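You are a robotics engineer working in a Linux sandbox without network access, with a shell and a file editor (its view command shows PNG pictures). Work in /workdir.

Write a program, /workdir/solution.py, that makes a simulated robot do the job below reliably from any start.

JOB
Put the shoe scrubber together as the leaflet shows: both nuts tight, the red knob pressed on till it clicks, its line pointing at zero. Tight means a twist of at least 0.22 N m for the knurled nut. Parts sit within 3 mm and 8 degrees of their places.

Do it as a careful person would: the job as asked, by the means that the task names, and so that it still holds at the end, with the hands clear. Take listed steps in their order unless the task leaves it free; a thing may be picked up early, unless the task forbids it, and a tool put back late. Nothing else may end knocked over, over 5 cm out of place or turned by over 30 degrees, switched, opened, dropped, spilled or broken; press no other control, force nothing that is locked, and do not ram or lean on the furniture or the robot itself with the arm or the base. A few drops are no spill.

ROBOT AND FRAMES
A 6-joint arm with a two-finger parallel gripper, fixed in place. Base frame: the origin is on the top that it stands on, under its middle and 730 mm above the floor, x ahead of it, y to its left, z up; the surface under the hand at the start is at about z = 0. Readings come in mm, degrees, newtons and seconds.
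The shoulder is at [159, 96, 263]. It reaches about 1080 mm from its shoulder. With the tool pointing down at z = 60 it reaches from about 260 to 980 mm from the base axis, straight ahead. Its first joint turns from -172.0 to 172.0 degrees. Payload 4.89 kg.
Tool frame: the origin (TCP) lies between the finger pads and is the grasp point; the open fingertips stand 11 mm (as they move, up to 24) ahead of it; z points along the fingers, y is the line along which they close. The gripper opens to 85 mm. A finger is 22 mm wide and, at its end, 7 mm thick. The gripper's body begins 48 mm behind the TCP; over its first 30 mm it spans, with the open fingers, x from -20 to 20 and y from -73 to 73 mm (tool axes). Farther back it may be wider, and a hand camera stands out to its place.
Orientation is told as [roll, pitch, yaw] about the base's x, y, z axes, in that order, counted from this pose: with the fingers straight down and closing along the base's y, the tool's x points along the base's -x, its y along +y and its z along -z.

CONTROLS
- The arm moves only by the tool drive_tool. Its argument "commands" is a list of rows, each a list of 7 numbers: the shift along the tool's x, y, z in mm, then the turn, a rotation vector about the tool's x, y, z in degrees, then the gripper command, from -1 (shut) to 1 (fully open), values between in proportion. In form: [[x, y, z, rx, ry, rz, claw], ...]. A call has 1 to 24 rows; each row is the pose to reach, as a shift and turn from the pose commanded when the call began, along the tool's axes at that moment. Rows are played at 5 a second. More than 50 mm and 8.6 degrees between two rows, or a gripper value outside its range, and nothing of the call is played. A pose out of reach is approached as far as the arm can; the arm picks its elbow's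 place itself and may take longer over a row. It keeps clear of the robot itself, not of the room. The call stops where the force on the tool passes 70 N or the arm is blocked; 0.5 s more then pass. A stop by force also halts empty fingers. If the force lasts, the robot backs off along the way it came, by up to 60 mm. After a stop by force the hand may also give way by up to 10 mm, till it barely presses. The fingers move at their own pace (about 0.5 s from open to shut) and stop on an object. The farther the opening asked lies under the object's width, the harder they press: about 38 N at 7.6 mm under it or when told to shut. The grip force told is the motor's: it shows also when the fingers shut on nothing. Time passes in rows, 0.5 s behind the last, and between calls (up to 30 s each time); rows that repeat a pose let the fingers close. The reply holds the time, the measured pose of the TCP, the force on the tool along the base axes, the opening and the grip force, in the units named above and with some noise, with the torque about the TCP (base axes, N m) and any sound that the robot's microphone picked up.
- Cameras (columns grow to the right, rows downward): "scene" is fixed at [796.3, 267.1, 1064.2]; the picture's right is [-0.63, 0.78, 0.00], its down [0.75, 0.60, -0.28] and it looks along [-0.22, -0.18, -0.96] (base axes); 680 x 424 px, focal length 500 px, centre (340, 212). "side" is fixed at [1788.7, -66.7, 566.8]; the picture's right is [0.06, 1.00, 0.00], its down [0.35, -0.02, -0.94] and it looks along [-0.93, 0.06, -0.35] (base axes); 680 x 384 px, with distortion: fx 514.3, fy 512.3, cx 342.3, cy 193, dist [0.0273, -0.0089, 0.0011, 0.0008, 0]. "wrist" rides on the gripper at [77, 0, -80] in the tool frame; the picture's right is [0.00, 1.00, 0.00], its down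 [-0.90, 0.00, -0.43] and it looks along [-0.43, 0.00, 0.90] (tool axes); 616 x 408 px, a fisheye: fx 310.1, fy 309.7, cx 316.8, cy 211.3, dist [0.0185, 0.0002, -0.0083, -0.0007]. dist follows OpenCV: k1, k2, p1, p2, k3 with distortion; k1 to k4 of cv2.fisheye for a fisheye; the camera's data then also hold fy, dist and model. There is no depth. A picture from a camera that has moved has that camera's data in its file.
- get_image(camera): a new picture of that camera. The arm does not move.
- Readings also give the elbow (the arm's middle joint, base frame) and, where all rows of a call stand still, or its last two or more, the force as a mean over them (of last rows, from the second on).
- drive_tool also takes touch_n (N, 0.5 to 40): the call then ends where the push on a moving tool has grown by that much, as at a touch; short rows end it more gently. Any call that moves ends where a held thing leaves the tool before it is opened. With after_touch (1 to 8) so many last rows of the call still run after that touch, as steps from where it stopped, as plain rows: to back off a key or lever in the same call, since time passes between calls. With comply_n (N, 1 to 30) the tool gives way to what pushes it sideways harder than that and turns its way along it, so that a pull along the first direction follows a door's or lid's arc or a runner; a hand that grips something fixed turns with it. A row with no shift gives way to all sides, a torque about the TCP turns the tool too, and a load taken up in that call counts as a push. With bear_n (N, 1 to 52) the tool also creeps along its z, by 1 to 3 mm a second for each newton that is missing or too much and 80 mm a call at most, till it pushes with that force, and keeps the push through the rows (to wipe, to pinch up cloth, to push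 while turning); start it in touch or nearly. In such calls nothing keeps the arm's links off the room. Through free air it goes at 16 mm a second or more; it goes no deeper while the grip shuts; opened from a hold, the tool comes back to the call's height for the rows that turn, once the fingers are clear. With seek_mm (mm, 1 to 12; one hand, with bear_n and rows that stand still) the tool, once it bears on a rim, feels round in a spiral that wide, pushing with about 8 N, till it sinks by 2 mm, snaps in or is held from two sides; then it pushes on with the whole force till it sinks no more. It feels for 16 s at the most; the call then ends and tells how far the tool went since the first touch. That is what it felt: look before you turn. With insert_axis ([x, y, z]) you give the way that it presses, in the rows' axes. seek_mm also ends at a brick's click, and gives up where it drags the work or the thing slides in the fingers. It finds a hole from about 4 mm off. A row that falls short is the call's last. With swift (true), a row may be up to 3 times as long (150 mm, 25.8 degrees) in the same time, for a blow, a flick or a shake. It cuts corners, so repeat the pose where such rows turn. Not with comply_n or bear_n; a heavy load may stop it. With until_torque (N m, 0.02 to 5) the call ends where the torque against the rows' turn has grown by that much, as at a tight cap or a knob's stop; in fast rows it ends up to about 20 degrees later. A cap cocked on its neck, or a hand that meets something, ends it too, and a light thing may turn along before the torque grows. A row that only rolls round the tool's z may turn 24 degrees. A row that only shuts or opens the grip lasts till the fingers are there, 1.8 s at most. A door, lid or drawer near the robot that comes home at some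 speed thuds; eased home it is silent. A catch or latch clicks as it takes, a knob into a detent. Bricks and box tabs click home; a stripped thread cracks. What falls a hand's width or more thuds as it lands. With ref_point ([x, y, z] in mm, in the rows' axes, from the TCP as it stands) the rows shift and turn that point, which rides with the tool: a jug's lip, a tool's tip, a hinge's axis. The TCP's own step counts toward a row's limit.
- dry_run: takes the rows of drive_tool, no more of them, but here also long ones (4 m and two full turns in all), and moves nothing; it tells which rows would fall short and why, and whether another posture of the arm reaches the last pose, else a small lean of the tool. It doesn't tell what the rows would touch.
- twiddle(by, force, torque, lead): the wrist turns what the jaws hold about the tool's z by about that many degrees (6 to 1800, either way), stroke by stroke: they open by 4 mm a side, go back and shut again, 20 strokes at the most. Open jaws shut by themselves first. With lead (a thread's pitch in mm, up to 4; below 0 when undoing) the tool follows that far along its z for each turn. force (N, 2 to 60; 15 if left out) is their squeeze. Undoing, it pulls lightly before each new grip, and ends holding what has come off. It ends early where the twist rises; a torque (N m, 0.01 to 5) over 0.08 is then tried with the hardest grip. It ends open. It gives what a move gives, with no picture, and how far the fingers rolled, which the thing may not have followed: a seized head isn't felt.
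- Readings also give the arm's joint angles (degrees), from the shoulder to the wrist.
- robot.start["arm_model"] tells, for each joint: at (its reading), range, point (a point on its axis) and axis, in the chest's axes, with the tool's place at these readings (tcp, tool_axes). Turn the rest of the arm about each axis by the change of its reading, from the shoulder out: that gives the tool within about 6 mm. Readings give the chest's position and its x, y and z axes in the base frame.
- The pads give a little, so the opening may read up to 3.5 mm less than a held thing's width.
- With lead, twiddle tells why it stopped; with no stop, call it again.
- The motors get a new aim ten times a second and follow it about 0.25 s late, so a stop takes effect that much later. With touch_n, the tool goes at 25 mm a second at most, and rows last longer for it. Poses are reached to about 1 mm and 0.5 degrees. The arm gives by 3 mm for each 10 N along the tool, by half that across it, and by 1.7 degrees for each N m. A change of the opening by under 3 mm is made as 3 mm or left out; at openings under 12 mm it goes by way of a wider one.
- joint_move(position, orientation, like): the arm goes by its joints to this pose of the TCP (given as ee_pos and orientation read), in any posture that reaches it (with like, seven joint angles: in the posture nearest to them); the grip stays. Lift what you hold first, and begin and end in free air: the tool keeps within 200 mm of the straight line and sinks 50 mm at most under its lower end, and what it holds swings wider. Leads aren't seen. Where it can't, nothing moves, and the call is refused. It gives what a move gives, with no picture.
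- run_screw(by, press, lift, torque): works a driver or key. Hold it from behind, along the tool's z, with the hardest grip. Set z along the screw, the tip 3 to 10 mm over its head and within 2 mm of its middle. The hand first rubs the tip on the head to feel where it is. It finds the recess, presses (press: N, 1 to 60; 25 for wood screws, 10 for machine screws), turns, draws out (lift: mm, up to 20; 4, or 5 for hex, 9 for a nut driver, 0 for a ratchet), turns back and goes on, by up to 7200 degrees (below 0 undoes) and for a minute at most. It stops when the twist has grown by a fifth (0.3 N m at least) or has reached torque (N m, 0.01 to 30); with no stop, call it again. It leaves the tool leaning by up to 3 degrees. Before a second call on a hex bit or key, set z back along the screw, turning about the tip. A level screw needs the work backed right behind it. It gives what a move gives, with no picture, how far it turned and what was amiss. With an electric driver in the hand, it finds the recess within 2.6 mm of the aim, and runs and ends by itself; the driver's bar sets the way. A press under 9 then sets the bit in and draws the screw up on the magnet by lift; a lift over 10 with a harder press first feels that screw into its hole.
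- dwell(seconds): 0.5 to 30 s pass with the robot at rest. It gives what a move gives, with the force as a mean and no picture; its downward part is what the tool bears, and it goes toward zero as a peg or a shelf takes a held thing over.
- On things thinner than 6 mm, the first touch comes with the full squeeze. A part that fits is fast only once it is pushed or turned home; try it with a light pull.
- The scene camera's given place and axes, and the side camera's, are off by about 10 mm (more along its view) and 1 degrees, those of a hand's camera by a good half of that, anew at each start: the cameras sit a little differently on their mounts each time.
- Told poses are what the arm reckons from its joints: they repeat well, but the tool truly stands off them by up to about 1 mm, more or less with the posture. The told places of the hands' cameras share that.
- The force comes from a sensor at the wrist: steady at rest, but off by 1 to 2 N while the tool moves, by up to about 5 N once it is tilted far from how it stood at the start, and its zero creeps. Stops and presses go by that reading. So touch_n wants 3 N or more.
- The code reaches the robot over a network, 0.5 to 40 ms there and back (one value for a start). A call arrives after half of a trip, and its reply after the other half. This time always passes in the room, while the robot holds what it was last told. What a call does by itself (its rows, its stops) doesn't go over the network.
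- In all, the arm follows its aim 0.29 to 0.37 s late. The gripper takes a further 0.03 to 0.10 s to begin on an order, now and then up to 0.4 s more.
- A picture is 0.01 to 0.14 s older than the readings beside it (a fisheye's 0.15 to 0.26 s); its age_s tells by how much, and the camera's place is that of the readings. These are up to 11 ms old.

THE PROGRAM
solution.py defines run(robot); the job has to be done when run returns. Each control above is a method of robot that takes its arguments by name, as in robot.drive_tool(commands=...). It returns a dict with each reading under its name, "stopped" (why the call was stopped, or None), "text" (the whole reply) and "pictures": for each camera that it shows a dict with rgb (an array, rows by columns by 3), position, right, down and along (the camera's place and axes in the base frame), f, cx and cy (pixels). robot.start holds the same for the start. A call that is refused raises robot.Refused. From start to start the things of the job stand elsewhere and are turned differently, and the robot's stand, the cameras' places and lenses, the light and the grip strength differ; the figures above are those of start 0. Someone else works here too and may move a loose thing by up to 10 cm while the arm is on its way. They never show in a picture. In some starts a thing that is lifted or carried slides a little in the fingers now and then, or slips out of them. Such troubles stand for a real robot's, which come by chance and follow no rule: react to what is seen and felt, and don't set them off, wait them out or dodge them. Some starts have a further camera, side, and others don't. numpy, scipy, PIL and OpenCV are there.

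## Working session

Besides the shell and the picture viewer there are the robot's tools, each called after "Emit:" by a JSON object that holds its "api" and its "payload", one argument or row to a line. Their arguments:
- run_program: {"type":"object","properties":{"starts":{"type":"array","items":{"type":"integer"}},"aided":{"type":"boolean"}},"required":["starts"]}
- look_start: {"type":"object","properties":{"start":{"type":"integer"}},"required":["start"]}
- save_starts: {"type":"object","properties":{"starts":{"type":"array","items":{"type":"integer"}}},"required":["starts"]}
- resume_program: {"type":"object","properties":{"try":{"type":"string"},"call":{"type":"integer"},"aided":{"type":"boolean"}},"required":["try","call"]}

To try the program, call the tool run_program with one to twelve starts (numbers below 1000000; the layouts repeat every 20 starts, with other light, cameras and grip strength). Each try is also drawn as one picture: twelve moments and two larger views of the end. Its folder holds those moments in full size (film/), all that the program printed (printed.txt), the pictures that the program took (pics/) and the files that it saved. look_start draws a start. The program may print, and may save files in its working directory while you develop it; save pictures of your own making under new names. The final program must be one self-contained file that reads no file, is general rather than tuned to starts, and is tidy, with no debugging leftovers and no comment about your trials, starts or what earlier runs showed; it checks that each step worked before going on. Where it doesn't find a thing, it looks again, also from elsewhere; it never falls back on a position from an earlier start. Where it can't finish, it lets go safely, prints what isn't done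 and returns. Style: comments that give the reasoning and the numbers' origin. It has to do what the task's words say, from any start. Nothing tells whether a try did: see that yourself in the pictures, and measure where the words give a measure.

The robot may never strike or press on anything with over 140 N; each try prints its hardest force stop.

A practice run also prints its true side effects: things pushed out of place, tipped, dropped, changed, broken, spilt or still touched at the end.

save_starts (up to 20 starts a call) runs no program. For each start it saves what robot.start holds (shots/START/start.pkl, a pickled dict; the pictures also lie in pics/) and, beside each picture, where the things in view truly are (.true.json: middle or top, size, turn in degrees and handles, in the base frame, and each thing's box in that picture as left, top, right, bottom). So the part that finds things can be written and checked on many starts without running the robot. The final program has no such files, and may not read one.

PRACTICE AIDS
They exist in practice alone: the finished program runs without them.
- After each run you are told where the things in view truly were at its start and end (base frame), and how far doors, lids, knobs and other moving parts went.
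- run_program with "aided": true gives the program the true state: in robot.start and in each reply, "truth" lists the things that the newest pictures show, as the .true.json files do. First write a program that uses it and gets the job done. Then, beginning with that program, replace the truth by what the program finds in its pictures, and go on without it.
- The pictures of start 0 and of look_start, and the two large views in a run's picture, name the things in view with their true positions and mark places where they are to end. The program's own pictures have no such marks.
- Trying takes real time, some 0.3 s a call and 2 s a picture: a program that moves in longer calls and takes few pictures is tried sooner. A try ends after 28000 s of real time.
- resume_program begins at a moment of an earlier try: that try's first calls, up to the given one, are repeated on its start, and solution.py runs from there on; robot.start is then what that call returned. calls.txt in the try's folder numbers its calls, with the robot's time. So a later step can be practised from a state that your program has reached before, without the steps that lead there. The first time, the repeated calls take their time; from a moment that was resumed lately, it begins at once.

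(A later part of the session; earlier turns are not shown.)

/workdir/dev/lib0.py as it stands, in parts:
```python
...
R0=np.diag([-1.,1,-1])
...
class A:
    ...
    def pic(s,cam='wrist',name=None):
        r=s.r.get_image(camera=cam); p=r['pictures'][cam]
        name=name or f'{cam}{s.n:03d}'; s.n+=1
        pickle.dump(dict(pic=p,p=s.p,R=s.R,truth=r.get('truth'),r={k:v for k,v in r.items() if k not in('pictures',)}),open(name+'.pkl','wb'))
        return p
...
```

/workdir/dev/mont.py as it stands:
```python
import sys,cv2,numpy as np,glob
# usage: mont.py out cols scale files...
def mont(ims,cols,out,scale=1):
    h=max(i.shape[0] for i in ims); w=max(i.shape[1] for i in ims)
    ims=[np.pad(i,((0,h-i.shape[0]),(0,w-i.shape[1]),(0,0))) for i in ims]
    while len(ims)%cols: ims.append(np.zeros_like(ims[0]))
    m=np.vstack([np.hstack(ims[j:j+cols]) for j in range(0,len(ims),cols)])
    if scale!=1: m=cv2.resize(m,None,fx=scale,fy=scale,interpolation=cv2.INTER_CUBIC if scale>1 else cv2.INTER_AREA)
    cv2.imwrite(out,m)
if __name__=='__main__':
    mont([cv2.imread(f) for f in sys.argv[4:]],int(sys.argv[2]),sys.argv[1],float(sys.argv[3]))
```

Emit:
{"api": "run_program", "payload": {
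  "starts": [0,11],
  "aided": true
}}

```text
start 0: the program ran to its end; ended at 86 s after 64 calls; force stops 0; side effects: none; picture: runs/004_start0/film.png
truly, at the start (base frame, mm): scrubber base middle [563.0, 67.0, 82.0], turned 59.0 degrees; seal collar middle [401.0, 193.0, 11.0], turned 135.0 degrees; blue brush disc middle [817.0, -221.0, 17.0], turned 150.0 degrees; yellow brush disc middle [807.0, -75.0, 17.0], turned 130.0 degrees; white brush disc middle [312.0, 152.0, 17.0], turned 145.0 degrees; seal collar middle [474.0, 235.0, 11.0], turned -11.0 degrees; blue brush disc middle [252.0, 239.0, 17.0], turned 110.0 degrees; yellow brush disc middle [739.0, -150.0, 17.0], turned 143.0 degrees; white brush disc middle [886.0, -146.0, 17.0], turned 116.0 degrees; splash guard middle [716.0, -254.0, 59.0], turned 138.0 degrees; soap cup middle [319.0, 311.0, 27.0], turned 125.0 degrees; knurled nut middle [360.0, 252.0, 15.0], turned 125.0 degrees; knurled nut middle [414.0, 340.0, 15.0], turned 62.0 degrees; speed knob middle [374.0, 422.0, 10.0], turned 152.0 degrees; shoe scrubber leaflet middle [335.0, -169.0, 133.0], turned 141.0 degrees; pink t-shirt middle [610.0, -467.0, 46.0], its own corners (two of the hem, then the upper outer ends) [[511.0, -506.0, 2.0], [546.0, -497.0, 2.0], [570.0, -563.0, 31.0], [561.0, -553.0, 4.0]], the middle of its top edge [667.0, -440.0, 79.0], 12% lying open
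truly, at the end (base frame, mm): scrubber base middle [563.0, 67.0, 82.0], turned 59.0 degrees; seal collar middle [401.0, 193.0, 11.0], turned 135.0 degrees; blue brush disc middle [817.0, -221.0, 17.0], turned 150.0 degrees; yellow brush disc middle [807.0, -75.0, 17.0], turned 130.0 degrees; white brush disc middle [312.0, 152.0, 17.0], turned 145.0 degrees; seal collar middle [474.0, 235.0, 11.0], turned -11.0 degrees; blue brush disc middle [252.0, 239.0, 17.0], turned 110.0 degrees; yellow brush disc middle [739.0, -150.0, 17.0], turned 143.0 degrees; white brush disc middle [886.0, -146.0, 17.0], turned 116.0 degrees; splash guard middle [716.0, -254.0, 59.0], turned 138.0 degrees; soap cup middle [319.0, 311.0, 27.0], turned 125.0 degrees; knurled nut middle [360.0, 252.0, 15.0], turned 125.0 degrees; knurled nut middle [414.0, 340.0, 15.0], turned 62.0 degrees; speed knob middle [374.0, 422.0, 10.0], turned 152.0 degrees; dark parts tray middle [346.0, 240.0, 6.0], turned 125.0 degrees
p None pics []
 t 53.6 [611.3, 121.1, 208.6] [-0.3, -0.3, 174.0] F [-0.2, 0.0, -0.1] T [0.01, -0.03, -0.02] w 85.1 0.0 J [-1.5, 16.9, 0.0, 107.0, 123.7, 89.6, -175.5] stop None pics []
 t 57.9 [618.7, 94.6, 262.9] [0.1, 19.6, 54.0] F [1.3, 0.8, 0.5] T [-0.12, 0.16, -0.06] w 85.1 0.0 J [2.5, 21.0, 0.0, 91.1, 99.5, 105.2, -49.8] stop None pics []
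 t 60.0 [619.2, 94.9, 263.4] [0.1, -15.2, 54.0] F [-1.2, -0.3, -0.8] T [0.09, -0.19, -0.03] w 85.1 0.1 J [-10.1, 9.3, 0.0, 110.9, 126.8, 76.3, -63.3] stop None pics []
 t 63.4 [618.8, 94.9, 262.9] [-0.2, 19.8, 143.8] F [0.9, -0.4, 0.0] T [0.06, 0.12, -0.04] w 85.1 0.0 J [1.0, 9.9, 0.0, 114.0, 140.0, 101.6, -144.5] stop None pics []
 t 68.5 [619.2, 94.8, 262.8] [0.3, 20.2, -28.0] F [-0.6, 0.8, 0.5] T [-0.12, -0.1, -0.01] w 85.1 0.0 J [-7.2, 21.8, 0.0, 88.4, 91.3, 82.7, 19.6] stop None pics []
 t 69.7 [619.2, 94.6, 263.0] [0.2, 20.2, -36.0] F [-1.1, 0.8, -0.1] T [-0.11, -0.13, -0.01] w 85.1 0.0 J [-8.2, 20.9, 0.0, 89.9, 92.9, 80.6, 26.3] stop None pics []
 t 71.4 [597.1, 224.5, 256.1] [0.2, 0.1, -62.5] F [0.2, -0.2, 0.1] T [0.05, 0.01, -0.01] w 85.1 0.1 J [9.3, 15.6, 0.0, 100.8, 116.6, 89.8, 71.7] stop None pics []
 t 73.4 [597.0, 225.0, 115.6] [0.2, 0.1, -62.5] F [0.1, 0.1, 0.7] T [-0.01, 0.02, -0.02] w 29.2 0.1 J [9.4, 27.3, 0.0, 109.1, 136.6, 89.9, 71.9] stop None pics []
 t 74.9 [596.7, 224.2, 256.1] [0.3, 0.0, -62.5] F [0.1, -0.1, -0.2] T [0.02, 0.02, -0.01] w 29.2 0.1 J [9.3, 15.6, 0.0, 100.9, 116.8, 89.9, 71.8] stop None pics []
 t 76.7 [596.7, 224.3, 255.9] [0.1, 0.4, -106.0] F [-0.1, 0.0, -0.5] T [0.01, -0.01, -0.05] w 29.2 0.1 J [9.3, 15.6, 0.0, 100.9, 116.8, 89.7, 115.3] stop None pics []
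 t 78.7 [596.7, 225.5, 115.7] [0.1, 0.4, -105.9] F [0.3, -0.1, 0.5] T [0.04, 0.04, -0.01] w 29.2 0.1 J [9.4, 27.3, 0.0, 109.1, 136.6, 89.7, 115.2] stop None pics []
 t 80.2 [597.0, 224.3, 256.2] [0.2, 0.4, -105.9] F [-0.3, 0.0, -0.6] T [-0.02, -0.04, -0.03] w 29.2 0.0 J [9.2, 15.6, 0.0, 100.9, 116.8, 89.7, 115.1] stop None pics []
 t 82.0 [597.2, 224.2, 255.9] [-0.3, 0.4, -152.7] F [-0.3, 0.2, -0.6] T [-0.02, -0.03, -0.02] w 29.2 0.1 J [9.2, 15.6, 0.0, 100.9, 116.8, 89.6, 161.9] stop None pics []
 t 84.1 [596.9, 224.5, 115.7] [-0.3, 0.4, -152.6] F [-0.3, -0.1, 0.2] T [0.03, -0.04, 0.0] w 29.2 0.0 J [9.2, 27.2, 0.0, 109.1, 136.6, 89.6, 161.8] stop None pics []
 t 85.5 [596.6, 224.5, 255.9] [-0.3, 0.4, -152.6] F [0.1, 0.1, -0.2] T [0.01, 0.02, -0.03] w 29.2 0.0 J [9.2, 15.5, 0.0, 101.1, 116.9, 89.6, 161.8] stop None pics []

start 11: the program ran to its end; ended at 89 s after 64 calls; force stops 0; side effects: none; picture: runs/004_start11/film.png
truly, at the start (base frame, mm): scrubber base middle [477.0, 455.0, 82.0], turned -86.0 degrees; seal collar middle [260.0, 433.0, 11.0], turned -170.0 degrees; blue brush disc middle [860.0, 412.0, 17.0], turned -175.0 degrees; yellow brush disc middle [767.0, 526.0, 17.0], turned 165.0 degrees; white brush disc middle [243.0, 337.0, 17.0], turned -160.0 degrees; seal collar middle [260.0, 508.0, 11.0], turned 165.0 degrees; blue brush disc middle [137.0, 337.0, 17.0], turned 165.0 degrees; yellow brush disc middle [755.0, 424.0, 17.0], turned 178.0 degrees; white brush disc middle [872.0, 513.0, 17.0], turned 151.0 degrees; splash guard middle [797.0, 327.0, 59.0], turned 173.0 degrees; soap cup middle [117.0, 433.0, 27.0], turned 180.0 degrees; knurled nut middle [188.0, 433.0, 15.0], turned 180.0 degrees; knurled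 nut middle [189.0, 528.0, 15.0], turned 144.0 degrees; speed knob middle [53.0, 607.0, 10.0], turned -67.0 degrees; shoe scrubber leaflet middle [422.0, 138.0, 133.0], turned 179.0 degrees
truly, at the end (base frame, mm): scrubber base middle [477.0, 455.0, 82.0], turned -86.0 degrees; seal collar middle [260.0, 433.0, 11.0], turned -170.0 degrees; blue brush disc middle [860.0, 412.0, 17.0], turned -175.0 degrees; yellow brush disc middle [767.0, 526.0, 17.0], turned 165.0 degrees; white brush disc middle [243.0, 337.0, 17.0], turned -160.0 degrees; seal collar middle [260.0, 508.0, 11.0], turned 165.0 degrees; blue brush disc middle [137.0, 337.0, 17.0], turned 165.0 degrees; yellow brush disc middle [755.0, 424.0, 17.0], turned 178.0 degrees; white brush disc middle [872.0, 513.0, 17.0], turned 151.0 degrees; splash guard middle [797.0, 327.0, 59.0], turned 173.0 degrees; soap cup middle [117.0, 433.0, 27.0], turned 180.0 degrees; knurled nut middle [188.0, 433.0, 15.0], turned 180.0 degrees; knurled nut middle [189.0, 528.0, 15.0], turned 144.0 degrees; speed knob middle [53.0, 607.0, 10.0], turned -67.0 degrees; shoe scrubber leaflet middle [422.0, 138.0, 133.0], turned 179.0 degrees; dark brush tray middle [810.0, 438.0, 9.0], turned 173.0 degrees
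.2] stop None pics []
 t 53.6 [454.5, 401.6, 207.6] [0.1, 0.0, -152.9] F [0.0, -0.2, 0.2] T [0.01, 0.0, 0.0] w 85.1 0.1 J [31.8, 16.8, 0.0, 107.4, 124.2, 90.1, -175.3] stop None pics []
 t 57.9 [457.5, 431.1, 262.0] [0.1, 20.0, 87.0] F [0.3, -0.5, 0.5] T [0.08, 0.04, 0.0] w 85.1 0.1 J [40.1, 24.2, 0.0, 86.3, 96.5, 104.4, -45.1] stop None pics []
 t 60.0 [457.7, 430.9, 262.0] [0.0, -15.1, 86.9] F [0.4, -0.2, -0.4] T [0.03, 0.05, 0.04] w 85.1 0.0 J [28.6, 11.5, 0.0, 108.8, 128.4, 77.2, -57.4] stop None pics []
 t 63.5 [457.3, 431.0, 262.0] [0.3, 20.0, 177.2] F [0.9, -0.2, -0.5] T [0.0, 0.05, 0.05] w 85.1 0.0 J [39.8, 13.0, 0.0, 110.0, 137.8, 103.6, -139.1] stop None pics []
 t 68.6 [457.6, 431.3, 261.6] [-0.2, 20.3, 4.8] F [-0.9, -0.1, 0.3] T [0.04, -0.08, 0.0] w 85.1 0.1 J [30.5, 24.0, 0.0, 85.5, 91.0, 81.5, 24.3] stop None pics []
 t 69.8 [457.3, 430.7, 262.3] [0.2, 19.9, -2.8] F [-1.1, -0.4, 0.2] T [0.06, -0.12, -0.01] w 85.1 0.0 J [29.5, 22.7, 0.0, 87.7, 93.4, 79.3, 30.8] stop None pics []
 t 74.3 [538.3, 326.9, 253.9] [0.0, -0.1, 145.6] F [0.1, -0.1, -0.1] T [0.01, 0.02, 0.0] w 85.1 0.0 J [20.9, 15.5, 0.0, 101.2, 116.7, 89.9, -124.7] stop None pics []
 t 76.4 [537.8, 327.1, 113.9] [0.0, -0.1, 145.6] F [-0.2, -0.2, 0.1] T [0.01, -0.01, 0.02] w 30.1 0.1 J [21.0, 27.2, 0.0, 109.5, 136.6, 89.9, -124.6] stop None pics []
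 t 77.9 [537.5, 327.1, 254.1] [0.0, 0.0, 145.6] F [0.2, -0.2, 0.0] T [0.02, 0.04, 0.01] w 30.1 0.1 J [21.0, 15.4, 0.0, 101.4, 116.8, 89.9, -124.6] stop None pics []
 t 79.7 [537.5, 327.0, 253.7] [0.0, -0.1, 100.7] F [0.2, -0.1, -0.4] T [0.0, 0.02, 0.01] w 30.1 0.1 J [21.0, 15.4, 0.0, 101.4, 116.9, 89.9, -79.7] stop None pics []
 t 81.8 [537.6, 327.1, 113.8] [0.0, -0.1, 100.7] F [0.5, 0.2, 0.1] T [-0.04, 0.06, 0.01] w 30.1 0.1 J [21.0, 27.2, 0.0, 109.5, 136.7, 89.9, -79.8] stop None pics []
 t 83.3 [537.6, 327.2, 254.5] [-0.1, -0.1, 100.7] F [-0.2, -0.4, -0.1] T [0.06, -0.04, 0.01] w 30.1 0.1 J [21.0, 15.4, 0.0, 101.4, 116.9, 89.9, -79.8] stop None pics []
 t 85.1 [537.6, 327.2, 254.1] [-0.1, -0.1, 55.5] F [0.5, -0.1, -0.1] T [0.0, 0.06, 0.01] w 30.1 0.1 J [21.0, 15.4, 0.0, 101.4, 117.0, 90.0, -34.5] stop None pics []
 t 87.2 [537.2, 327.5, 113.8] [0.0, -0.1, 55.6] F [0.2, 0.2, 0.2] T [-0.05, 0.03, 0.02] w 30.1 0.2 J [21.1, 27.2, 0.0, 109.6, 136.9, 90.0, -34.5] stop None pics []
 t 88.7 [537.5, 327.2, 253.9] [-0.1, -0.1, 55.6] F [0.2, -0.1, -0.4] T [0.02, 0.02, 0.01] w 30.1 0.0 J [21.0, 15.4, 0.0, 101.5, 117.0, 90.0, -34.5] stop None pics []
```

```bash
cd /workdir; python3 -c "
import sys; sys.path.insert(0,'dev')
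from mont import *
fs=sorted(glob.glob('runs/004_start0/pics/*wrist.png'))[1:]
print(len(fs))
mont([cv2.imread(f) for f in [fs[i] for i in (0,6,12,13,17,18,24,26)]],2,'tmp/a.png',1)
"
```

```text
27
```

View /workdir/tmp/a.png

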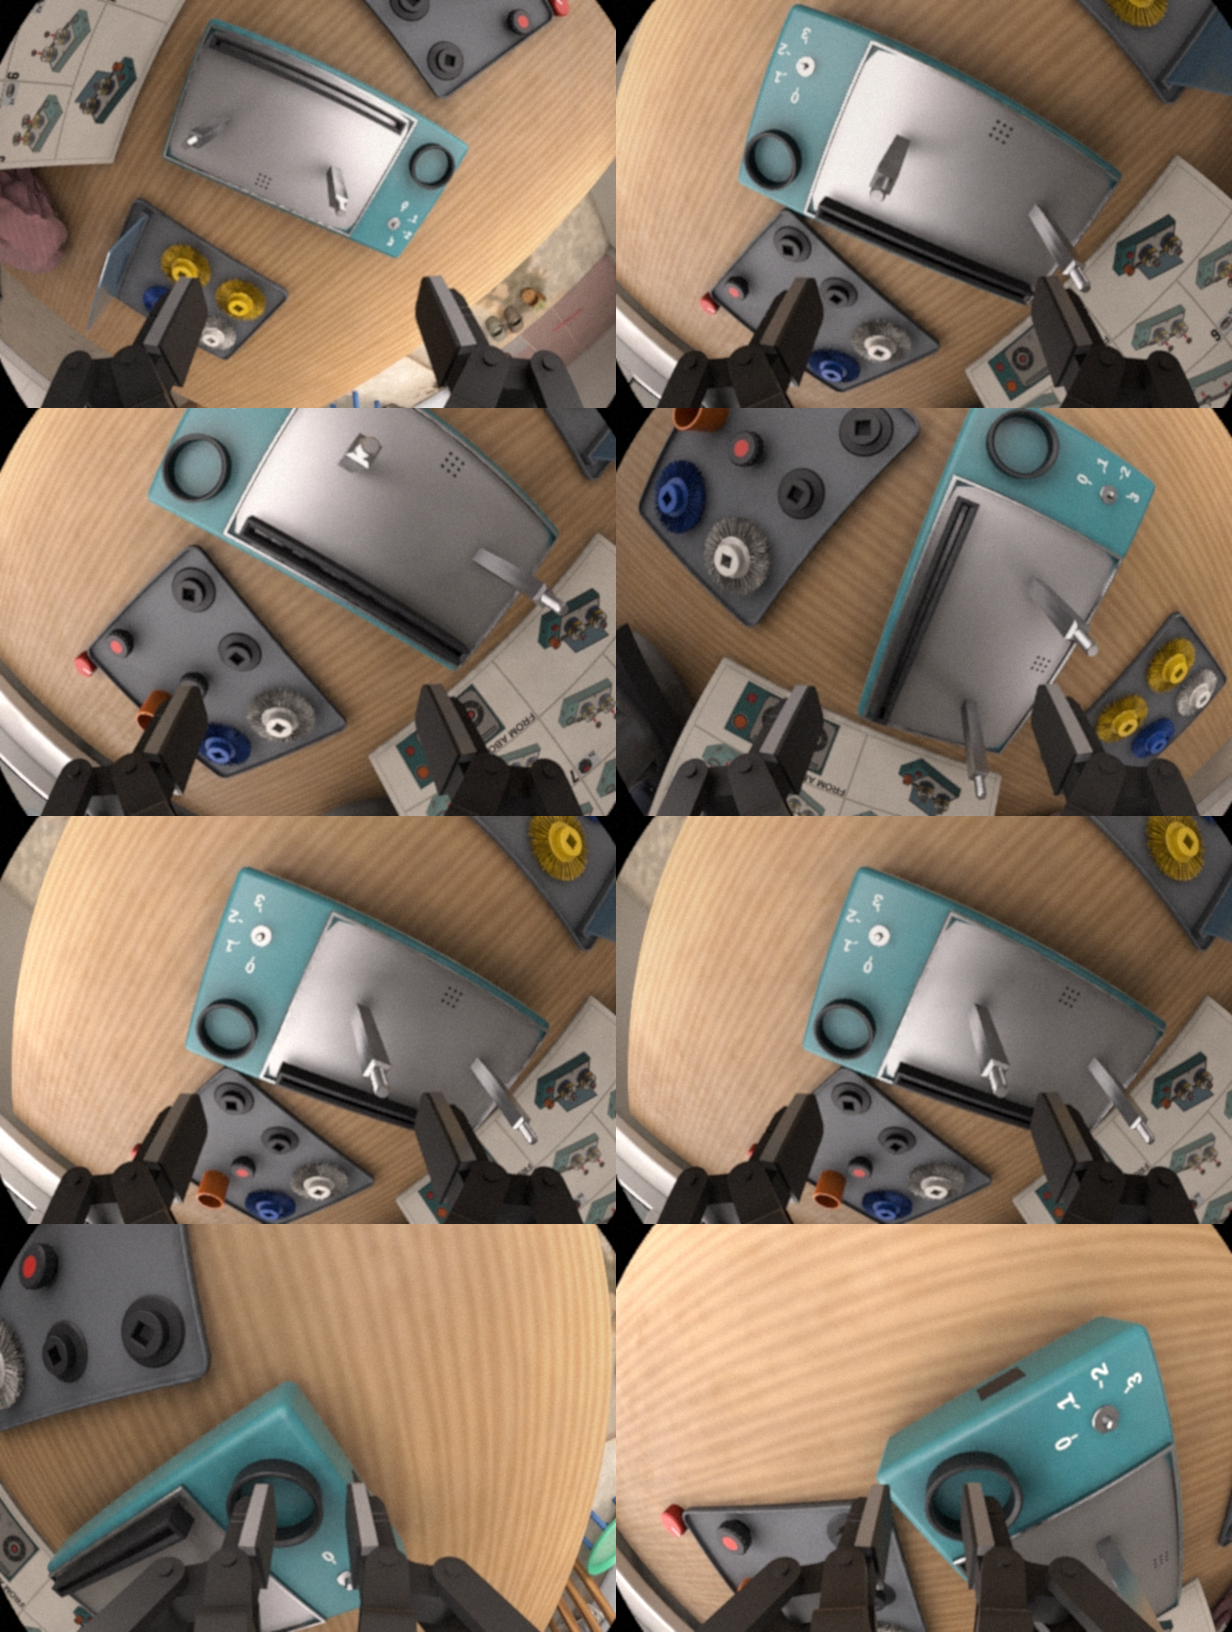

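```bash
cd /workdir; cat > dev/cal0.py <<'E'
import numpy as np, cv2, pickle, glob, sys, time
from scipy.spatial.transform import Rotation as Rot
from scipy.optimize import least_squares
class Cam:
    def __init__(s,pic,he=np.zeros(6)):
        s.pic=pic; s.rgb=pic['rgb']; s.f=np.array([pic['f'],pic.get('fy',pic['f'])]); s.c=np.array([pic['cx'],pic['cy']])
        s.k=np.array(pic.get('dist',np.zeros(4)))[:4]; s.fish=pic.get('model')=='fisheye'
        R=np.stack([pic['right'],pic['down'],pic['along']],1); u,_,v=np.linalg.svd(R); s.R0=u@v; s.t0=np.array(pic['position'],float)
        s.set(he)
    def set(s,he):
        s.R=s.R0@Rot.from_rotvec(he[3:6],degrees=True).as_matrix(); s.t=s.t0+s.R0@he[:3]
    def proj(s,P):
        q=(np.asarray(P,float)-s.t)@s.R; r=np.hypot(q[...,0],q[...,1])+1e-12
        if s.fish:
            th=np.arctan2(r,q[...,2]); t2=th*th; d=th*(1+t2*(s.k[0]+t2*(s.k[1]+t2*(s.k[2]+t2*s.k[3]))))
        else: d=r/q[...,2]
        return q[...,:2]*(d/r)[...,None]*s.f+s.c
    def local(s,uv):
        m=(np.asarray(uv,float)-s.c)/s.f; d=np.hypot(m[...,0],m[...,1])+1e-12
        if s.fish:
            th=d.copy()
            for _ in range(8):
                t2=th*th; th=d/(1+t2*(s.k[0]+t2*(s.k[1]+t2*(s.k[2]+t2*s.k[3]))))
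        else: th=np.arctan(d)
        return np.concatenate([m*(np.sin(th)/d)[...,None],np.cos(th)[...,None]],-1)
    def ray(s,uv): return s.local(uv)@s.R.T
    def onz(s,uv,z):
        r=s.ray(uv); return s.t+r*((z-s.t[2])/r[...,2])[...,None]
def load(run):
    return [pickle.load(open(f,'rb')) for f in sorted(glob.glob(f'runs/{run}/wrist*.pkl'))]
def feats(c):
    g=cv2.cvtColor(c.rgb,cv2.COLOR_RGB2GRAY); g=cv2.GaussianBlur(g,(0,0),0.6)
    m=np.full(g.shape,255,np.uint8); m[262:,:245]=0; m[262:,400:]=0; m[262:,:]=0 
    yy,xx=np.mgrid[:g.shape[0],:g.shape[1]]; m[np.hypot(xx-c.c[0],yy-c.c[1])>300]=0
    m[262:,245:400]=255
    k,d=cv2.SIFT_create(1500,contrastThreshold=0.02,enable_precise_upscale=True).detectAndCompute(g,m)
    return np.array([p.pt for p in k]),d
def tri(t1,r1,t2,r2):
    b=t2-t1; c=(r1*r2).sum(-1); d1=(b*r1).sum(-1); d2=(b*r2).sum(-1); den=1-c*c+1e-9
    s1=(d1-c*d2)/den; s2=(c*d1-d2)/den
    return t1+r1*s1[:,None],t2+r2*s2[:,None],s1,s2
def calib(cams,intr=False,verbose=True):
    F=[feats(c) for c in cams]; bf=cv2.BFMatcher(); I=[];J=[];A=[];B=[]
    for i in range(len(cams)):
        for j in range(i):
            if np.linalg.norm(cams[i].t-cams[j].t)<30: continue
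            ms=[m for m,n in bf.knnMatch(F[i][1],F[j][1],k=2) if m.distance<0.75*n.distance]
            if not ms: continue
            a=F[i][0][[m.queryIdx for m in ms]]; b=F[j][0][[m.trainIdx for m in ms]]
            p,q,s1,s2=tri(cams[i].t,cams[i].ray(a),cams[j].t,cams[j].ray(b))
            ok=(np.linalg.norm(p-q,axis=1)<25)&(s1>60)&(s2>60)&(p[:,2]>-120)&(p[:,2]<280)
            I+=[i]*ok.sum(); J+=[j]*ok.sum(); A+=list(a[ok]); B+=list(b[ok])
    I=np.array(I);J=np.array(J);A=np.array(A);B=np.array(B); c0=cams[0]; f0=c0.f.copy(); cc=c0.c.copy(); k0=c0.k.copy()
    def geo(x):
        if intr: c0.f=f0*(1+x[6]/100); c0.c=cc+x[7:9]; c0.k=k0+[x[9]/100,0,0,0]
        for c in cams: c.set(x)
        R=np.array([c.R for c in cams]); t=np.array([c.t for c in cams])
        return t[I],np.einsum('nij,nj->ni',R[I],c0.local(A)),t[J],np.einsum('nij,nj->ni',R[J],c0.local(B))
    def res(x):
        t1,r1,t2,r2=geo(x); b=t2-t1; n1=np.cross(b,r1); n2=np.cross(b,r2)
        e=(n1*r2).sum(1)/np.sqrt((n1**2).sum(1)+(n2**2).sum(1))*310
        return np.r_[e,x[:3]/5*0.3,x[3:6]/0.6*0.3]
    x=np.zeros(10 if intr else 6)
    for fs in(4,1,0.4): r=least_squares(res,x,loss='cauchy',f_scale=fs); x=r.x
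    e=res(x)[:-6]; cov=np.linalg.inv(r.jac.T@r.jac)*0.3**2
    p,q,_,_=tri(*geo(x)); good=abs(e)<0.8
    if verbose: print(len(e),'inl',good.sum(),'mad %.2f'%(np.median(abs(e))*1.48),'x',x.round(2),'sd',np.sqrt(np.diag(cov)).round(2))
    c0.f=f0;c0.c=cc;c0.k=k0
    return x,(p+q)[good]/2
if __name__=='__main__':
  np.set_printoptions(suppress=True,linewidth=200)
  for run in sys.argv[1:]:
    D=load(run)
    for sel in (range(24),range(5),[0,1,2,3,4,20,21],[6,7,8,9,10,11,22,23],range(12,24)):
        t=time.time(); x,P=calib([Cam(D[i]['pic']) for i in sel])
        h,e=np.histogram(P[:,2],np.arange(-15,80,1.)); print('   zpeaks',[(e[i]+.5,h[i]) for i in np.argsort(-h)[:5]],'%.1fs'%(time.time()-t))
    calib([Cam(D[i]['pic']) for i in range(24)],True)
E
python3 dev/cal0.py 004_start0 004_start11 | sed 's/np.float64//g;s/np.int64//g'
```

```text
12820 inl 8258 mad 0.63 x [ 3.61 -1.94 -0.61  0.05 -0.2   0.64] sd [0.03 0.05 0.07 0.01 0.   0.01]
   zpeaks [((58.5), (768)), ((57.5), (714)), ((59.5), (374)), ((56.5), (317)), ((60.5), (240))] 2.2s
923 inl 659 mad 0.45 x [  3.21 -16.    -0.28   0.03   0.1   -0.02] sd [0.97 2.96 4.99 0.02 0.26 0.53]
   zpeaks [((2.5), (36)), ((1.5), (30)), ((0.5), (25)), ((3.5), (18)), ((-1.5), (17))] 0.3s
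1609 inl 1122 mad 0.53 x [ 3.81 -1.77 -1.22  0.03 -0.21  0.57] sd [0.07 0.13 0.28 0.02 0.01 0.03]
   zpeaks [((58.5), (69)), ((59.5), (69)), ((57.5), (49)), ((60.5), (44)), ((56.5), (42))] 0.5s
1112 inl 733 mad 0.64 x [ 3.6  -2.15 -0.83 -0.   -0.18  0.47] sd [0.08 0.17 0.18 0.02 0.01 0.03]
   zpeaks [((58.5), (79)), ((57.5), (65)), ((59.5), (38)), ((60.5), (26)), ((56.5), (21))] 0.4s
2347 inl 1371 mad 0.80 x [ 3.44 -2.16 -0.19  0.02 -0.16  0.59] sd [0.05 0.12 0.12 0.02 0.01 0.01]
   zpeaks [((57.5), (194)), ((58.5), (82)), ((56.5), (60)), ((59.5), (58)), ((55.5), (40))] 0.7s
12820 inl 8280 mad 0.63 x [ 3.52 -1.49 -1.74 -0.03 -0.53  0.61  0.29 -1.84  0.84  0.1 ] sd [0.03 0.08 0.15 0.02 0.03 0.01 0.04 0.16 0.16 0.03]
13611 inl 9459 mad 0.54 x [-0.52 -0.09 -0.1  -0.23  0.06 -0.45] sd [0.03 0.04 0.06 0.01 0.01 0.01]
   zpeaks [((57.5), (986)), ((56.5), (768)), ((58.5), (506)), ((55.5), (374)), ((54.5), (276))] 2.1s
963 inl 783 mad 0.29 x [ 0.3  -1.36 -1.24 -0.21 -0.12 -0.15] sd [0.85 2.33 5.08 0.02 0.27 0.55]
   zpeaks [((49.5), (73)), ((50.5), (72)), ((48.5), (32)), ((47.5), (23)), ((53.5), (19))] 0.4s
1575 inl 1173 mad 0.37 x [-0.19  0.32 -0.54 -0.2   0.03 -0.42] sd [0.1  0.18 0.26 0.02 0.02 0.02]
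   zpeaks [((57.5), (106)), ((56.5), (76)), ((58.5), (54)), ((55.5), (43)), ((54.5), (33))] 0.4s
1205 inl 805 mad 0.45 x [-0.37  0.44 -0.5  -0.16  0.05 -0.43] sd [0.08 0.14 0.15 0.02 0.01 0.02]
   zpeaks [((57.5), (145)), ((58.5), (75)), ((56.5), (47)), ((59.5), (36)), ((42.5), (21))] 0.5s
2692 inl 1671 mad 0.69 x [-0.39 -0.11 -0.09 -0.23  0.04 -0.47] sd [0.07 0.11 0.11 0.02 0.01 0.01]
   zpeaks [((56.5), (168)), ((57.5), (156)), ((58.5), (97)), ((55.5), (85)), ((59.5), (63))] 0.7s
13611 inl 9480 mad 0.54 x [-0.59 -0.5  -0.37 -0.18 -0.05 -0.44  0.25 -0.64 -0.66 -0.28] sd [0.03 0.06 0.14 0.02 0.03 0.01 0.04 0.15 0.15 0.03]
```

```bash
cd /workdir; cat > dev/ortho0.py <<'E'
from cal0 import *
def ortho(c,org,yaw,z,xr,yr,s):
    X,Y=np.meshgrid(np.arange(xr[0],xr[1],1/s),np.arange(yr[1],yr[0],-1/s)); a=np.radians(yaw)
    P=np.stack([org[0]+X*np.cos(a)-Y*np.sin(a),org[1]+X*np.sin(a)+Y*np.cos(a),np.full(X.shape,z)],-1)
    uv=c.proj(P).astype(np.float32)
    im=cv2.remap(c.rgb,uv[...,0],uv[...,1],cv2.INTER_CUBIC)
    ok=(uv[...,0]>0)&(uv[...,0]<615)&(uv[...,1]>0)&((uv[...,1]<262)|((uv[...,0]>245)&(uv[...,0]<400)&(uv[...,1]<405)))
    return im,ok
def grid(im,xr,yr,s,step=10):
    im=np.ascontiguousarray(im[...,::-1])
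    for x in range(int(np.ceil(xr[0]/step))*step,xr[1],step):
        u=int(round((x-xr[0])*s)); 
        for y in range(int(np.ceil(yr[0]/step))*step,yr[1],step):
            v=int(round((yr[1]-y)*s)); cv2.circle(im,(u,v),1,(0,0,255),-1)
        if x%(2*step)==0: cv2.putText(im,str(x),(u-10,12),0,0.4,(0,255,255),1)
    for y in range(int(np.ceil(yr[0]/step))*step,yr[1],step):
        if y%(2*step)==0: cv2.putText(im,str(y),(2,int((yr[1]-y)*s)+4),0,0.4,(0,255,255),1)
    return im
def med(cams,*a):
    o=[ortho(c,*a) for c in cams]; S=np.array([np.where(k[...,None],i,np.nan) for i,k in o],np.float32)
    return np.nan_to_num(np.nanmedian(S,0)).astype(np.uint8)
if __name__=='__main__':
    D=load('004_start11'); he=np.array([-0.52,-0.09,-0.1,-0.23,0.06,-0.45])
    cams=[Cam(d['pic'],he) for d in D]
    out=[]
    for z in(57.5,70):
        xr=(-175,175);yr=(-95,95);s=4.2
        out.append(grid(med(cams[:20],(477,455),-86,z,xr,yr,s),xr,yr,s))
    cv2.imwrite('tmp/a.png',np.vstack(out))
E
python3 dev/ortho0.py 2>&1 | tail -1
```

```text
(no output)
```

View /workdir/tmp/a.png

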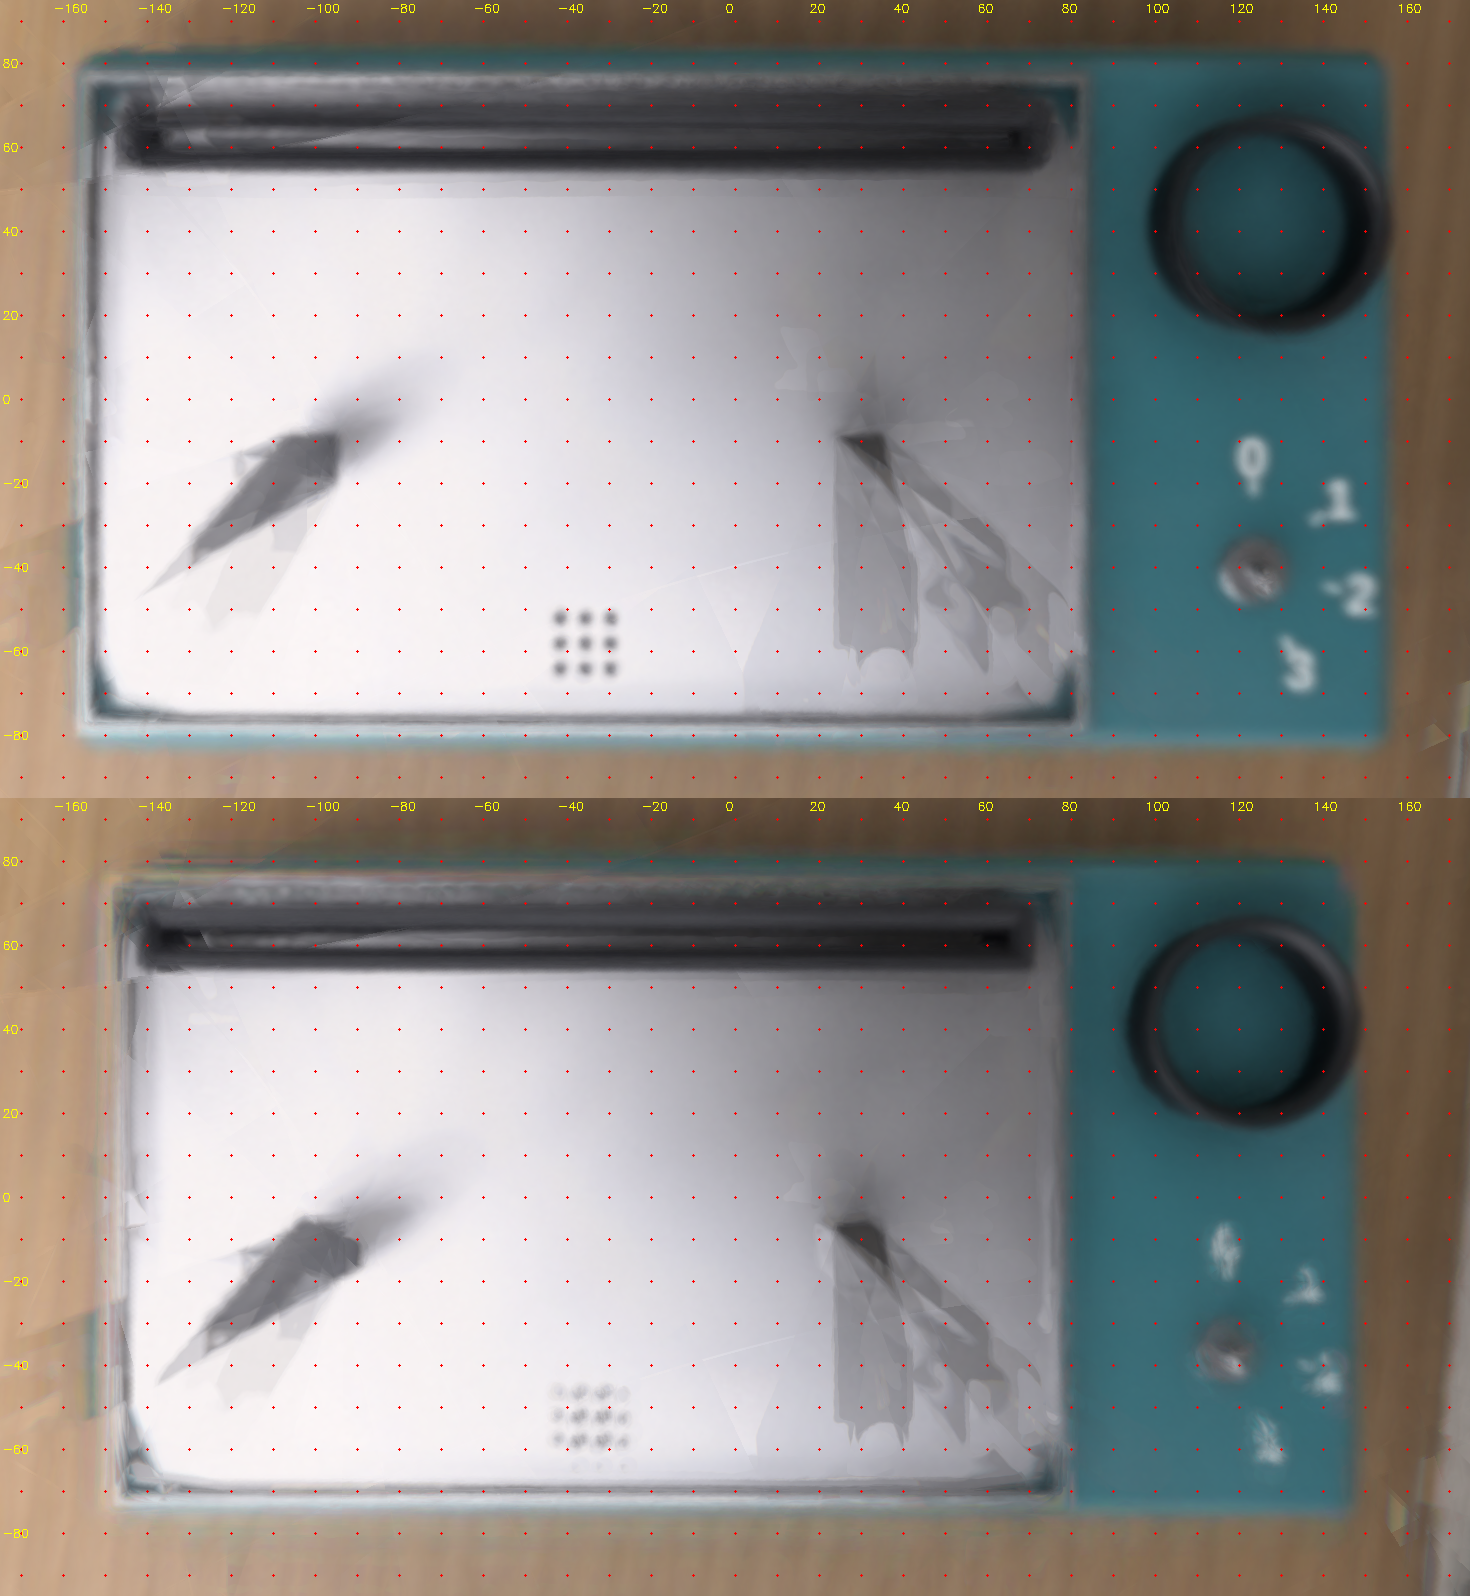

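```bash
cd /workdir
cat > dev/lib0.py <<'E'
import numpy as np, cv2, pickle, os, sys, time
from scipy.spatial.transform import Rotation as Rot
R0=np.diag([-1.,1,-1])
def rpy2R(o): return Rot.from_euler('xyz',o,degrees=True).as_matrix()@R0
def R2rpy(R): return Rot.from_matrix(R@R0).as_euler('xyz',degrees=True)
def down(yaw,t=0): return rpy2R([0,0,yaw])@Rot.from_euler('y',t,degrees=True).as_matrix()
def wrap(a,p=360): return (a+p/2)%p-p/2
LOG=open('log.txt','w')
def log(*a): print(*a,file=LOG,flush=True)
def j1of(p):
    r=np.hypot(p[0]-60,p[1]); return np.degrees(np.arctan2(p[1],p[0]-60)-np.arcsin(min(1,134/r)))
class A:
    def __init__(s,robot):
        s.r=robot; s.g=1.0; s.n=0; s.upd(robot.start)
    def upd(s,r,tag=''):
        s.last=r; s.p=np.array(r['ee_pos']); s.R=rpy2R(r['orientation']); s.J=r['joint angles']
        log(tag,'t',r['time'],r['ee_pos'],r['orientation'],'F',r['force'],r.get('mean force',''),'T',r['wrist_torque'],'w',r['width'],r['finger_force'],'stop',r['stopped'],{k:v for k,v in r.items() if k not in('stopped', 'text', 'time', 'ee_pos', 'orientation', 'force', 'mean force', 'wrist_torque', 'width', 'finger_force', 'joint angles', 'elbow', "joints allow a turn about the tool's z of", 'chest position', 'chest axes', 'truth', 'pictures','arm_model')} or '')
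        return r
    def drive(s,rows,tag='',**kw):
        return s.upd(s.r.drive_tool(commands=[[float(v) for v in x] for x in rows],**kw),tag)
    def go(s,p,R=None,g=None,step=45,rstep=8,hold=0,tag='',**kw):
        p=np.array(p,float); R=s.R if R is None else R
        if g is not None: s.g=g
        for _ in range(6):
            e0=Rot.from_matrix(s.R@R0).as_euler('ZYX',degrees=True); e1=Rot.from_matrix(R@R0).as_euler('ZYX',degrees=True)
            y0=s.J[0]-s.J[6]; e0[0]=y0+wrap(e0[0]-y0); j=j1of(p); e1[0]=j+wrap(e1[0]-j)
            n=max(1,int(np.ceil(max(np.linalg.norm(p-s.p)/step,np.linalg.norm(e1-e0)/rstep))))
            m=min(n,24-hold,int(170/rstep)); rows=[]
            for k in range(1,m+1):
                Rk=Rot.from_euler('ZYX',e0+(e1-e0)*k/n,degrees=True).as_matrix()@R0
                rows.append([*(s.R.T@(p-s.p)*k/n),*Rot.from_matrix(s.R.T@Rk).as_rotvec(degrees=True),s.g])
            if m==n: rows+=[rows[-1]]*hold
            r=s.drive(rows,tag,**kw)
            if r['stopped'] or m==n: return r
    def grip(s,w,n=3):
        s.g=max(-1,min(1,w/42.5-1)); return s.drive([[0,0,0,0,0,0,s.g]]*n,'grip')
    def pic(s,cam='wrist',name=None):
        r=s.r.get_image(camera=cam); p=r['pictures'][cam]
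        name=name or f'{cam}{s.n:03d}'; s.n+=1; log('PIC',name); s.tr=r.get('truth')
        pickle.dump(dict(pic=p,p=s.p,R=s.R,truth=r.get('truth'),w=s.last['width']),open(name+'.pkl','wb'))
        return p
    def truth(s,name):
        return [t for t in s.r.start['truth'] if t['name']==name]
def look(target,dist,az,tilt,px=0):
    R=down(az,tilt)
    ax=R@np.array([-np.sin(np.radians(25.4+px)),0,np.cos(np.radians(25.4+px))])
    return np.array(target)-ax*dist-R@np.array([77,0,-80.]),R
E
cat > dev/ex1.py <<'E'
def run(robot):
    a=A(robot)
    b=a.truth('scrubber base')[0]; c=np.array(b['centre'])*[1,1,0]; y=np.radians(b['yaw'])
    ex=np.array([np.cos(y),np.sin(y),0]); ey=np.array([-np.sin(y),np.cos(y),0]); ez=np.array([0,0,1.])
    j1=j1of(c)
    a.go([a.p[0],a.p[1],340],hold=0)
    a.go(c+[0,0,330],down(j1),hold=2)
    for d,t,u,v in((0,0,0,0),(-80,0,60,0),(-160,15,0,40),(80,-15,-60,0),(160,0,0,-40),(0,20,0,0)):
        a.go(c+u*ex+v*ey+[0,0,230],down(j1+d,t),hold=3); a.pic()
    for (u,v) in((-100,-14),(30,-14)):
        for d in (-135,-90,0,45,90,155):
            a.go(c+u*ex+v*ey+[0,0,180],down(j1+d),hold=3); a.pic()
    a.go(a.p+[0,0,60])
    def ok(az): return np.clip(wrap(az-j1),-160,160)+j1
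    k=c+124*ex-40*ey
    for d,o in ((180,0),(135,30),(90,40),(45,0),(180,50)):
        az=ok(b['yaw']+d); f=np.array([np.cos(np.radians(az)),np.sin(np.radians(az)),0])
        a.go(k+o*f+[0,0,220],down(az))
        a.go(k+o*f+[0,0,125 if d==180 and o else 95],down(az),g=0,hold=3); a.pic()
        a.go(a.p*[1,1,0]+[0,0,220])
    k=c+124*ex+42*ey
    for d,o in ((180,0),(-135,30),(-90,40)):
        az=ok(b['yaw']+d); f=np.array([np.cos(np.radians(az)),np.sin(np.radians(az)),0])
        a.go(k+o*f+[0,0,220],down(az))
        a.go(k+o*f+[0,0,100],down(az),g=0,hold=3); a.pic()
        a.go(a.p*[1,1,0]+[0,0,220])
    for u,d in((40,180),(-110,0),(-35,-90)):
        k=c+u*ex+62*ey; az=ok(b['yaw']+d)
        a.go(k+[0,0,220],down(az))
        a.go(k+[0,0,105],down(az),g=0,hold=3); a.pic()
        a.go(a.p*[1,1,0]+[0,0,220])
    for name in('seal collar','yellow brush disc','knurled nut','speed knob','soap cup'):
        t=a.truth(name)[0]; k=np.array(t['centre'])*[1,1,0]; top=t['foot_top_z'][1]
        for d,o,h in((0,60,45),(90,0,45),(-90,20,45)):
            az=j1of(k)+d; f=np.array([np.cos(np.radians(az)),np.sin(np.radians(az)),0])
            a.go(k+o*f+[0,0,200],down(az),g=1)
            a.go(k+o*f+[0,0,max(top+h,80)],down(az),hold=3); a.pic()
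            a.go(a.p*[1,1,0]+[0,0,200])
    print('done')
E
cat dev/lib0.py dev/ex1.py > solution.py
```

```text
(no output)
```

Emit:
{"api": "run_program", "payload": {
  "starts": [4],
  "aided": true
}}

```text
start 4: the program ran to its end; ended at 266 s after 154 calls; force stops 0; side effects: none; picture: runs/005_start4/film.png
truly, at the start (base frame, mm): scrubber base middle [620.0, 54.0, 82.0], turned 42.0 degrees; seal collar middle [383.0, 225.0, 11.0], turned 148.0 degrees; blue brush disc middle [819.0, -244.0, 17.0], turned 140.0 degrees; yellow brush disc middle [835.0, -97.0, 17.0], turned 120.0 degrees; white brush disc middle [307.0, 165.0, 17.0], turned 158.0 degrees; seal collar middle [433.0, 281.0, 11.0], turned 123.0 degrees; blue brush disc middle [227.0, 235.0, 17.0], turned 123.0 degrees; yellow brush disc middle [754.0, -160.0, 17.0], turned 133.0 degrees; white brush disc middle [900.0, -181.0, 17.0], turned 106.0 degrees; splash guard middle [714.0, -258.0, 59.0], turned 128.0 degrees; soap cup middle [276.0, 320.0, 27.0], turned 138.0 degrees; knurled nut middle [329.0, 273.0, 15.0], turned 138.0 degrees; knurled nut middle [379.0, 329.0, 15.0], turned 138.0 degrees; speed knob middle [457.0, 433.0, 10.0], turned -171.0 degrees; dark brush tray middle [803.0, -190.0, 9.0], turned 128.0 degrees; shoe scrubber leaflet middle [344.0, -194.0, 133.0], turned 125.0 degrees
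truly, at the end (base frame, mm): scrubber base middle [620.0, 54.0, 82.0], turned 42.0 degrees; seal collar middle [383.0, 225.0, 11.0], turned 148.0 degrees; blue brush disc middle [819.0, -244.0, 17.0], turned 140.0 degrees; yellow brush disc middle [835.0, -97.0, 17.0], turned 120.0 degrees; white brush disc middle [307.0, 165.0, 17.0], turned 158.0 degrees; seal collar middle [433.0, 281.0, 11.0], turned 123.0 degrees; blue brush disc middle [227.0, 235.0, 17.0], turned 123.0 degrees; yellow brush disc middle [754.0, -160.0, 17.0], turned 133.0 degrees; white brush disc middle [900.0, -181.0, 17.0], turned 106.0 degrees; splash guard middle [714.0, -258.0, 59.0], turned 128.0 degrees; soap cup middle [276.0, 320.0, 27.0], turned 138.0 degrees; knurled nut middle [329.0, 273.0, 15.0], turned 138.0 degrees; knurled nut middle [379.0, 329.0, 15.0], turned 138.0 degrees; speed knob middle [457.0, 433.0, 10.0], turned -171.0 degrees; dark parts tray middle [319.0, 258.0, 6.0], turned 138.0 degrees
done
```

```bash
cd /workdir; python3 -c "
import sys; sys.path.insert(0,'dev')
from mont import *
from cal0 import *
np.set_printoptions(suppress=True,linewidth=200)
D=load('005_start4'); print(len(D))
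calib([Cam(d['pic']) for d in D[:6]]); calib([Cam(d['pic']) for d in D[:29]]); calib([Cam(d['pic']) for d in D])
mont([D[i]['pic']['rgb'][...,::-1] for i in (8,14,18,20,22,26)],2,'tmp/a.png',1.2)
"; sed -n 1,12p runs/005_start4/log.txt | cut -c1-150
```

```text
44
547 inl 337 mad 0.51 x [ 3.42  2.12  2.9  -0.47  0.22 -0.29] sd [0.1  0.23 0.34 0.04 0.02 0.05]
7263 inl 4216 mad 0.77 x [ 3.13  1.99  3.78 -0.47  0.27 -0.38] sd [0.02 0.06 0.09 0.01 0.   0.01]
7911 inl 4363 mad 0.89 x [ 3.14  2.    3.77 -0.47  0.26 -0.38] sd [0.02 0.06 0.09 0.01 0.   0.01]
 t 0.0 [698.9, -156.7, 350.8] [-0.1, -0.1, -0.1] F [0.0, 0.0, 0.0]  T [0.0, 0.0, 0.0] w 85.2 0.2 stop None 
 t 1.8 [698.7, -156.6, 340.1] [-0.1, -0.1, -0.1] F [-0.4, -0.2, -0.1]  T [0.02, -0.06, 0.01] w 85.2 0.1 stop None 
 t 4.0 [620.4, 53.8, 329.5] [0.1, 0.1, -8.3] F [0.4, -0.2, 0.0] [-0.05, 0.55, -0.19] T [0.03, 0.04, 0.0] w 85.2 0.1 stop None 
 t 5.9 [619.8, 54.1, 230.6] [0.1, 0.1, -8.3] F [0.0, -0.2, 0.0] [0.02, -0.17, -0.51] T [0.0, -0.04, 0.02] w 85.2 0.1 stop None 
PIC wrist000
 t 9.2 [664.8, 94.2, 229.9] [0.0, -0.4, -88.2] F [-0.5, -0.6, 0.3] [-0.38, -0.49, 0.26] T [0.07, -0.11, 0.0] w 85.2 0.0 stop None 
PIC wrist001
 t 12.7 [592.7, 82.7, 229.9] [0.0, 15.2, -168.2] F [-0.9, -0.4, -0.1] [-1.05, -0.39, -0.14] T [0.06, -0.15, -0.02] w 85.2 0.0 stop None 
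PIC wrist002
 t 17.6 [581.4, 36.4, 229.4] [0.2, -5.3, -5.6] F [-0.6, -0.4, -0.2]  T [0.05, -0.07, 0.0] w 85.2 0.0 stop None 
 t 20.9 [575.1, 13.9, 230.2] [-0.1, -14.8, 71.5] F [-0.7, 0.6, -0.5] [-0.74, 0.56, -0.52] T [-0.06, -0.11, -0.05] w 85.2 0.0 stop None 
PIC wrist003
```

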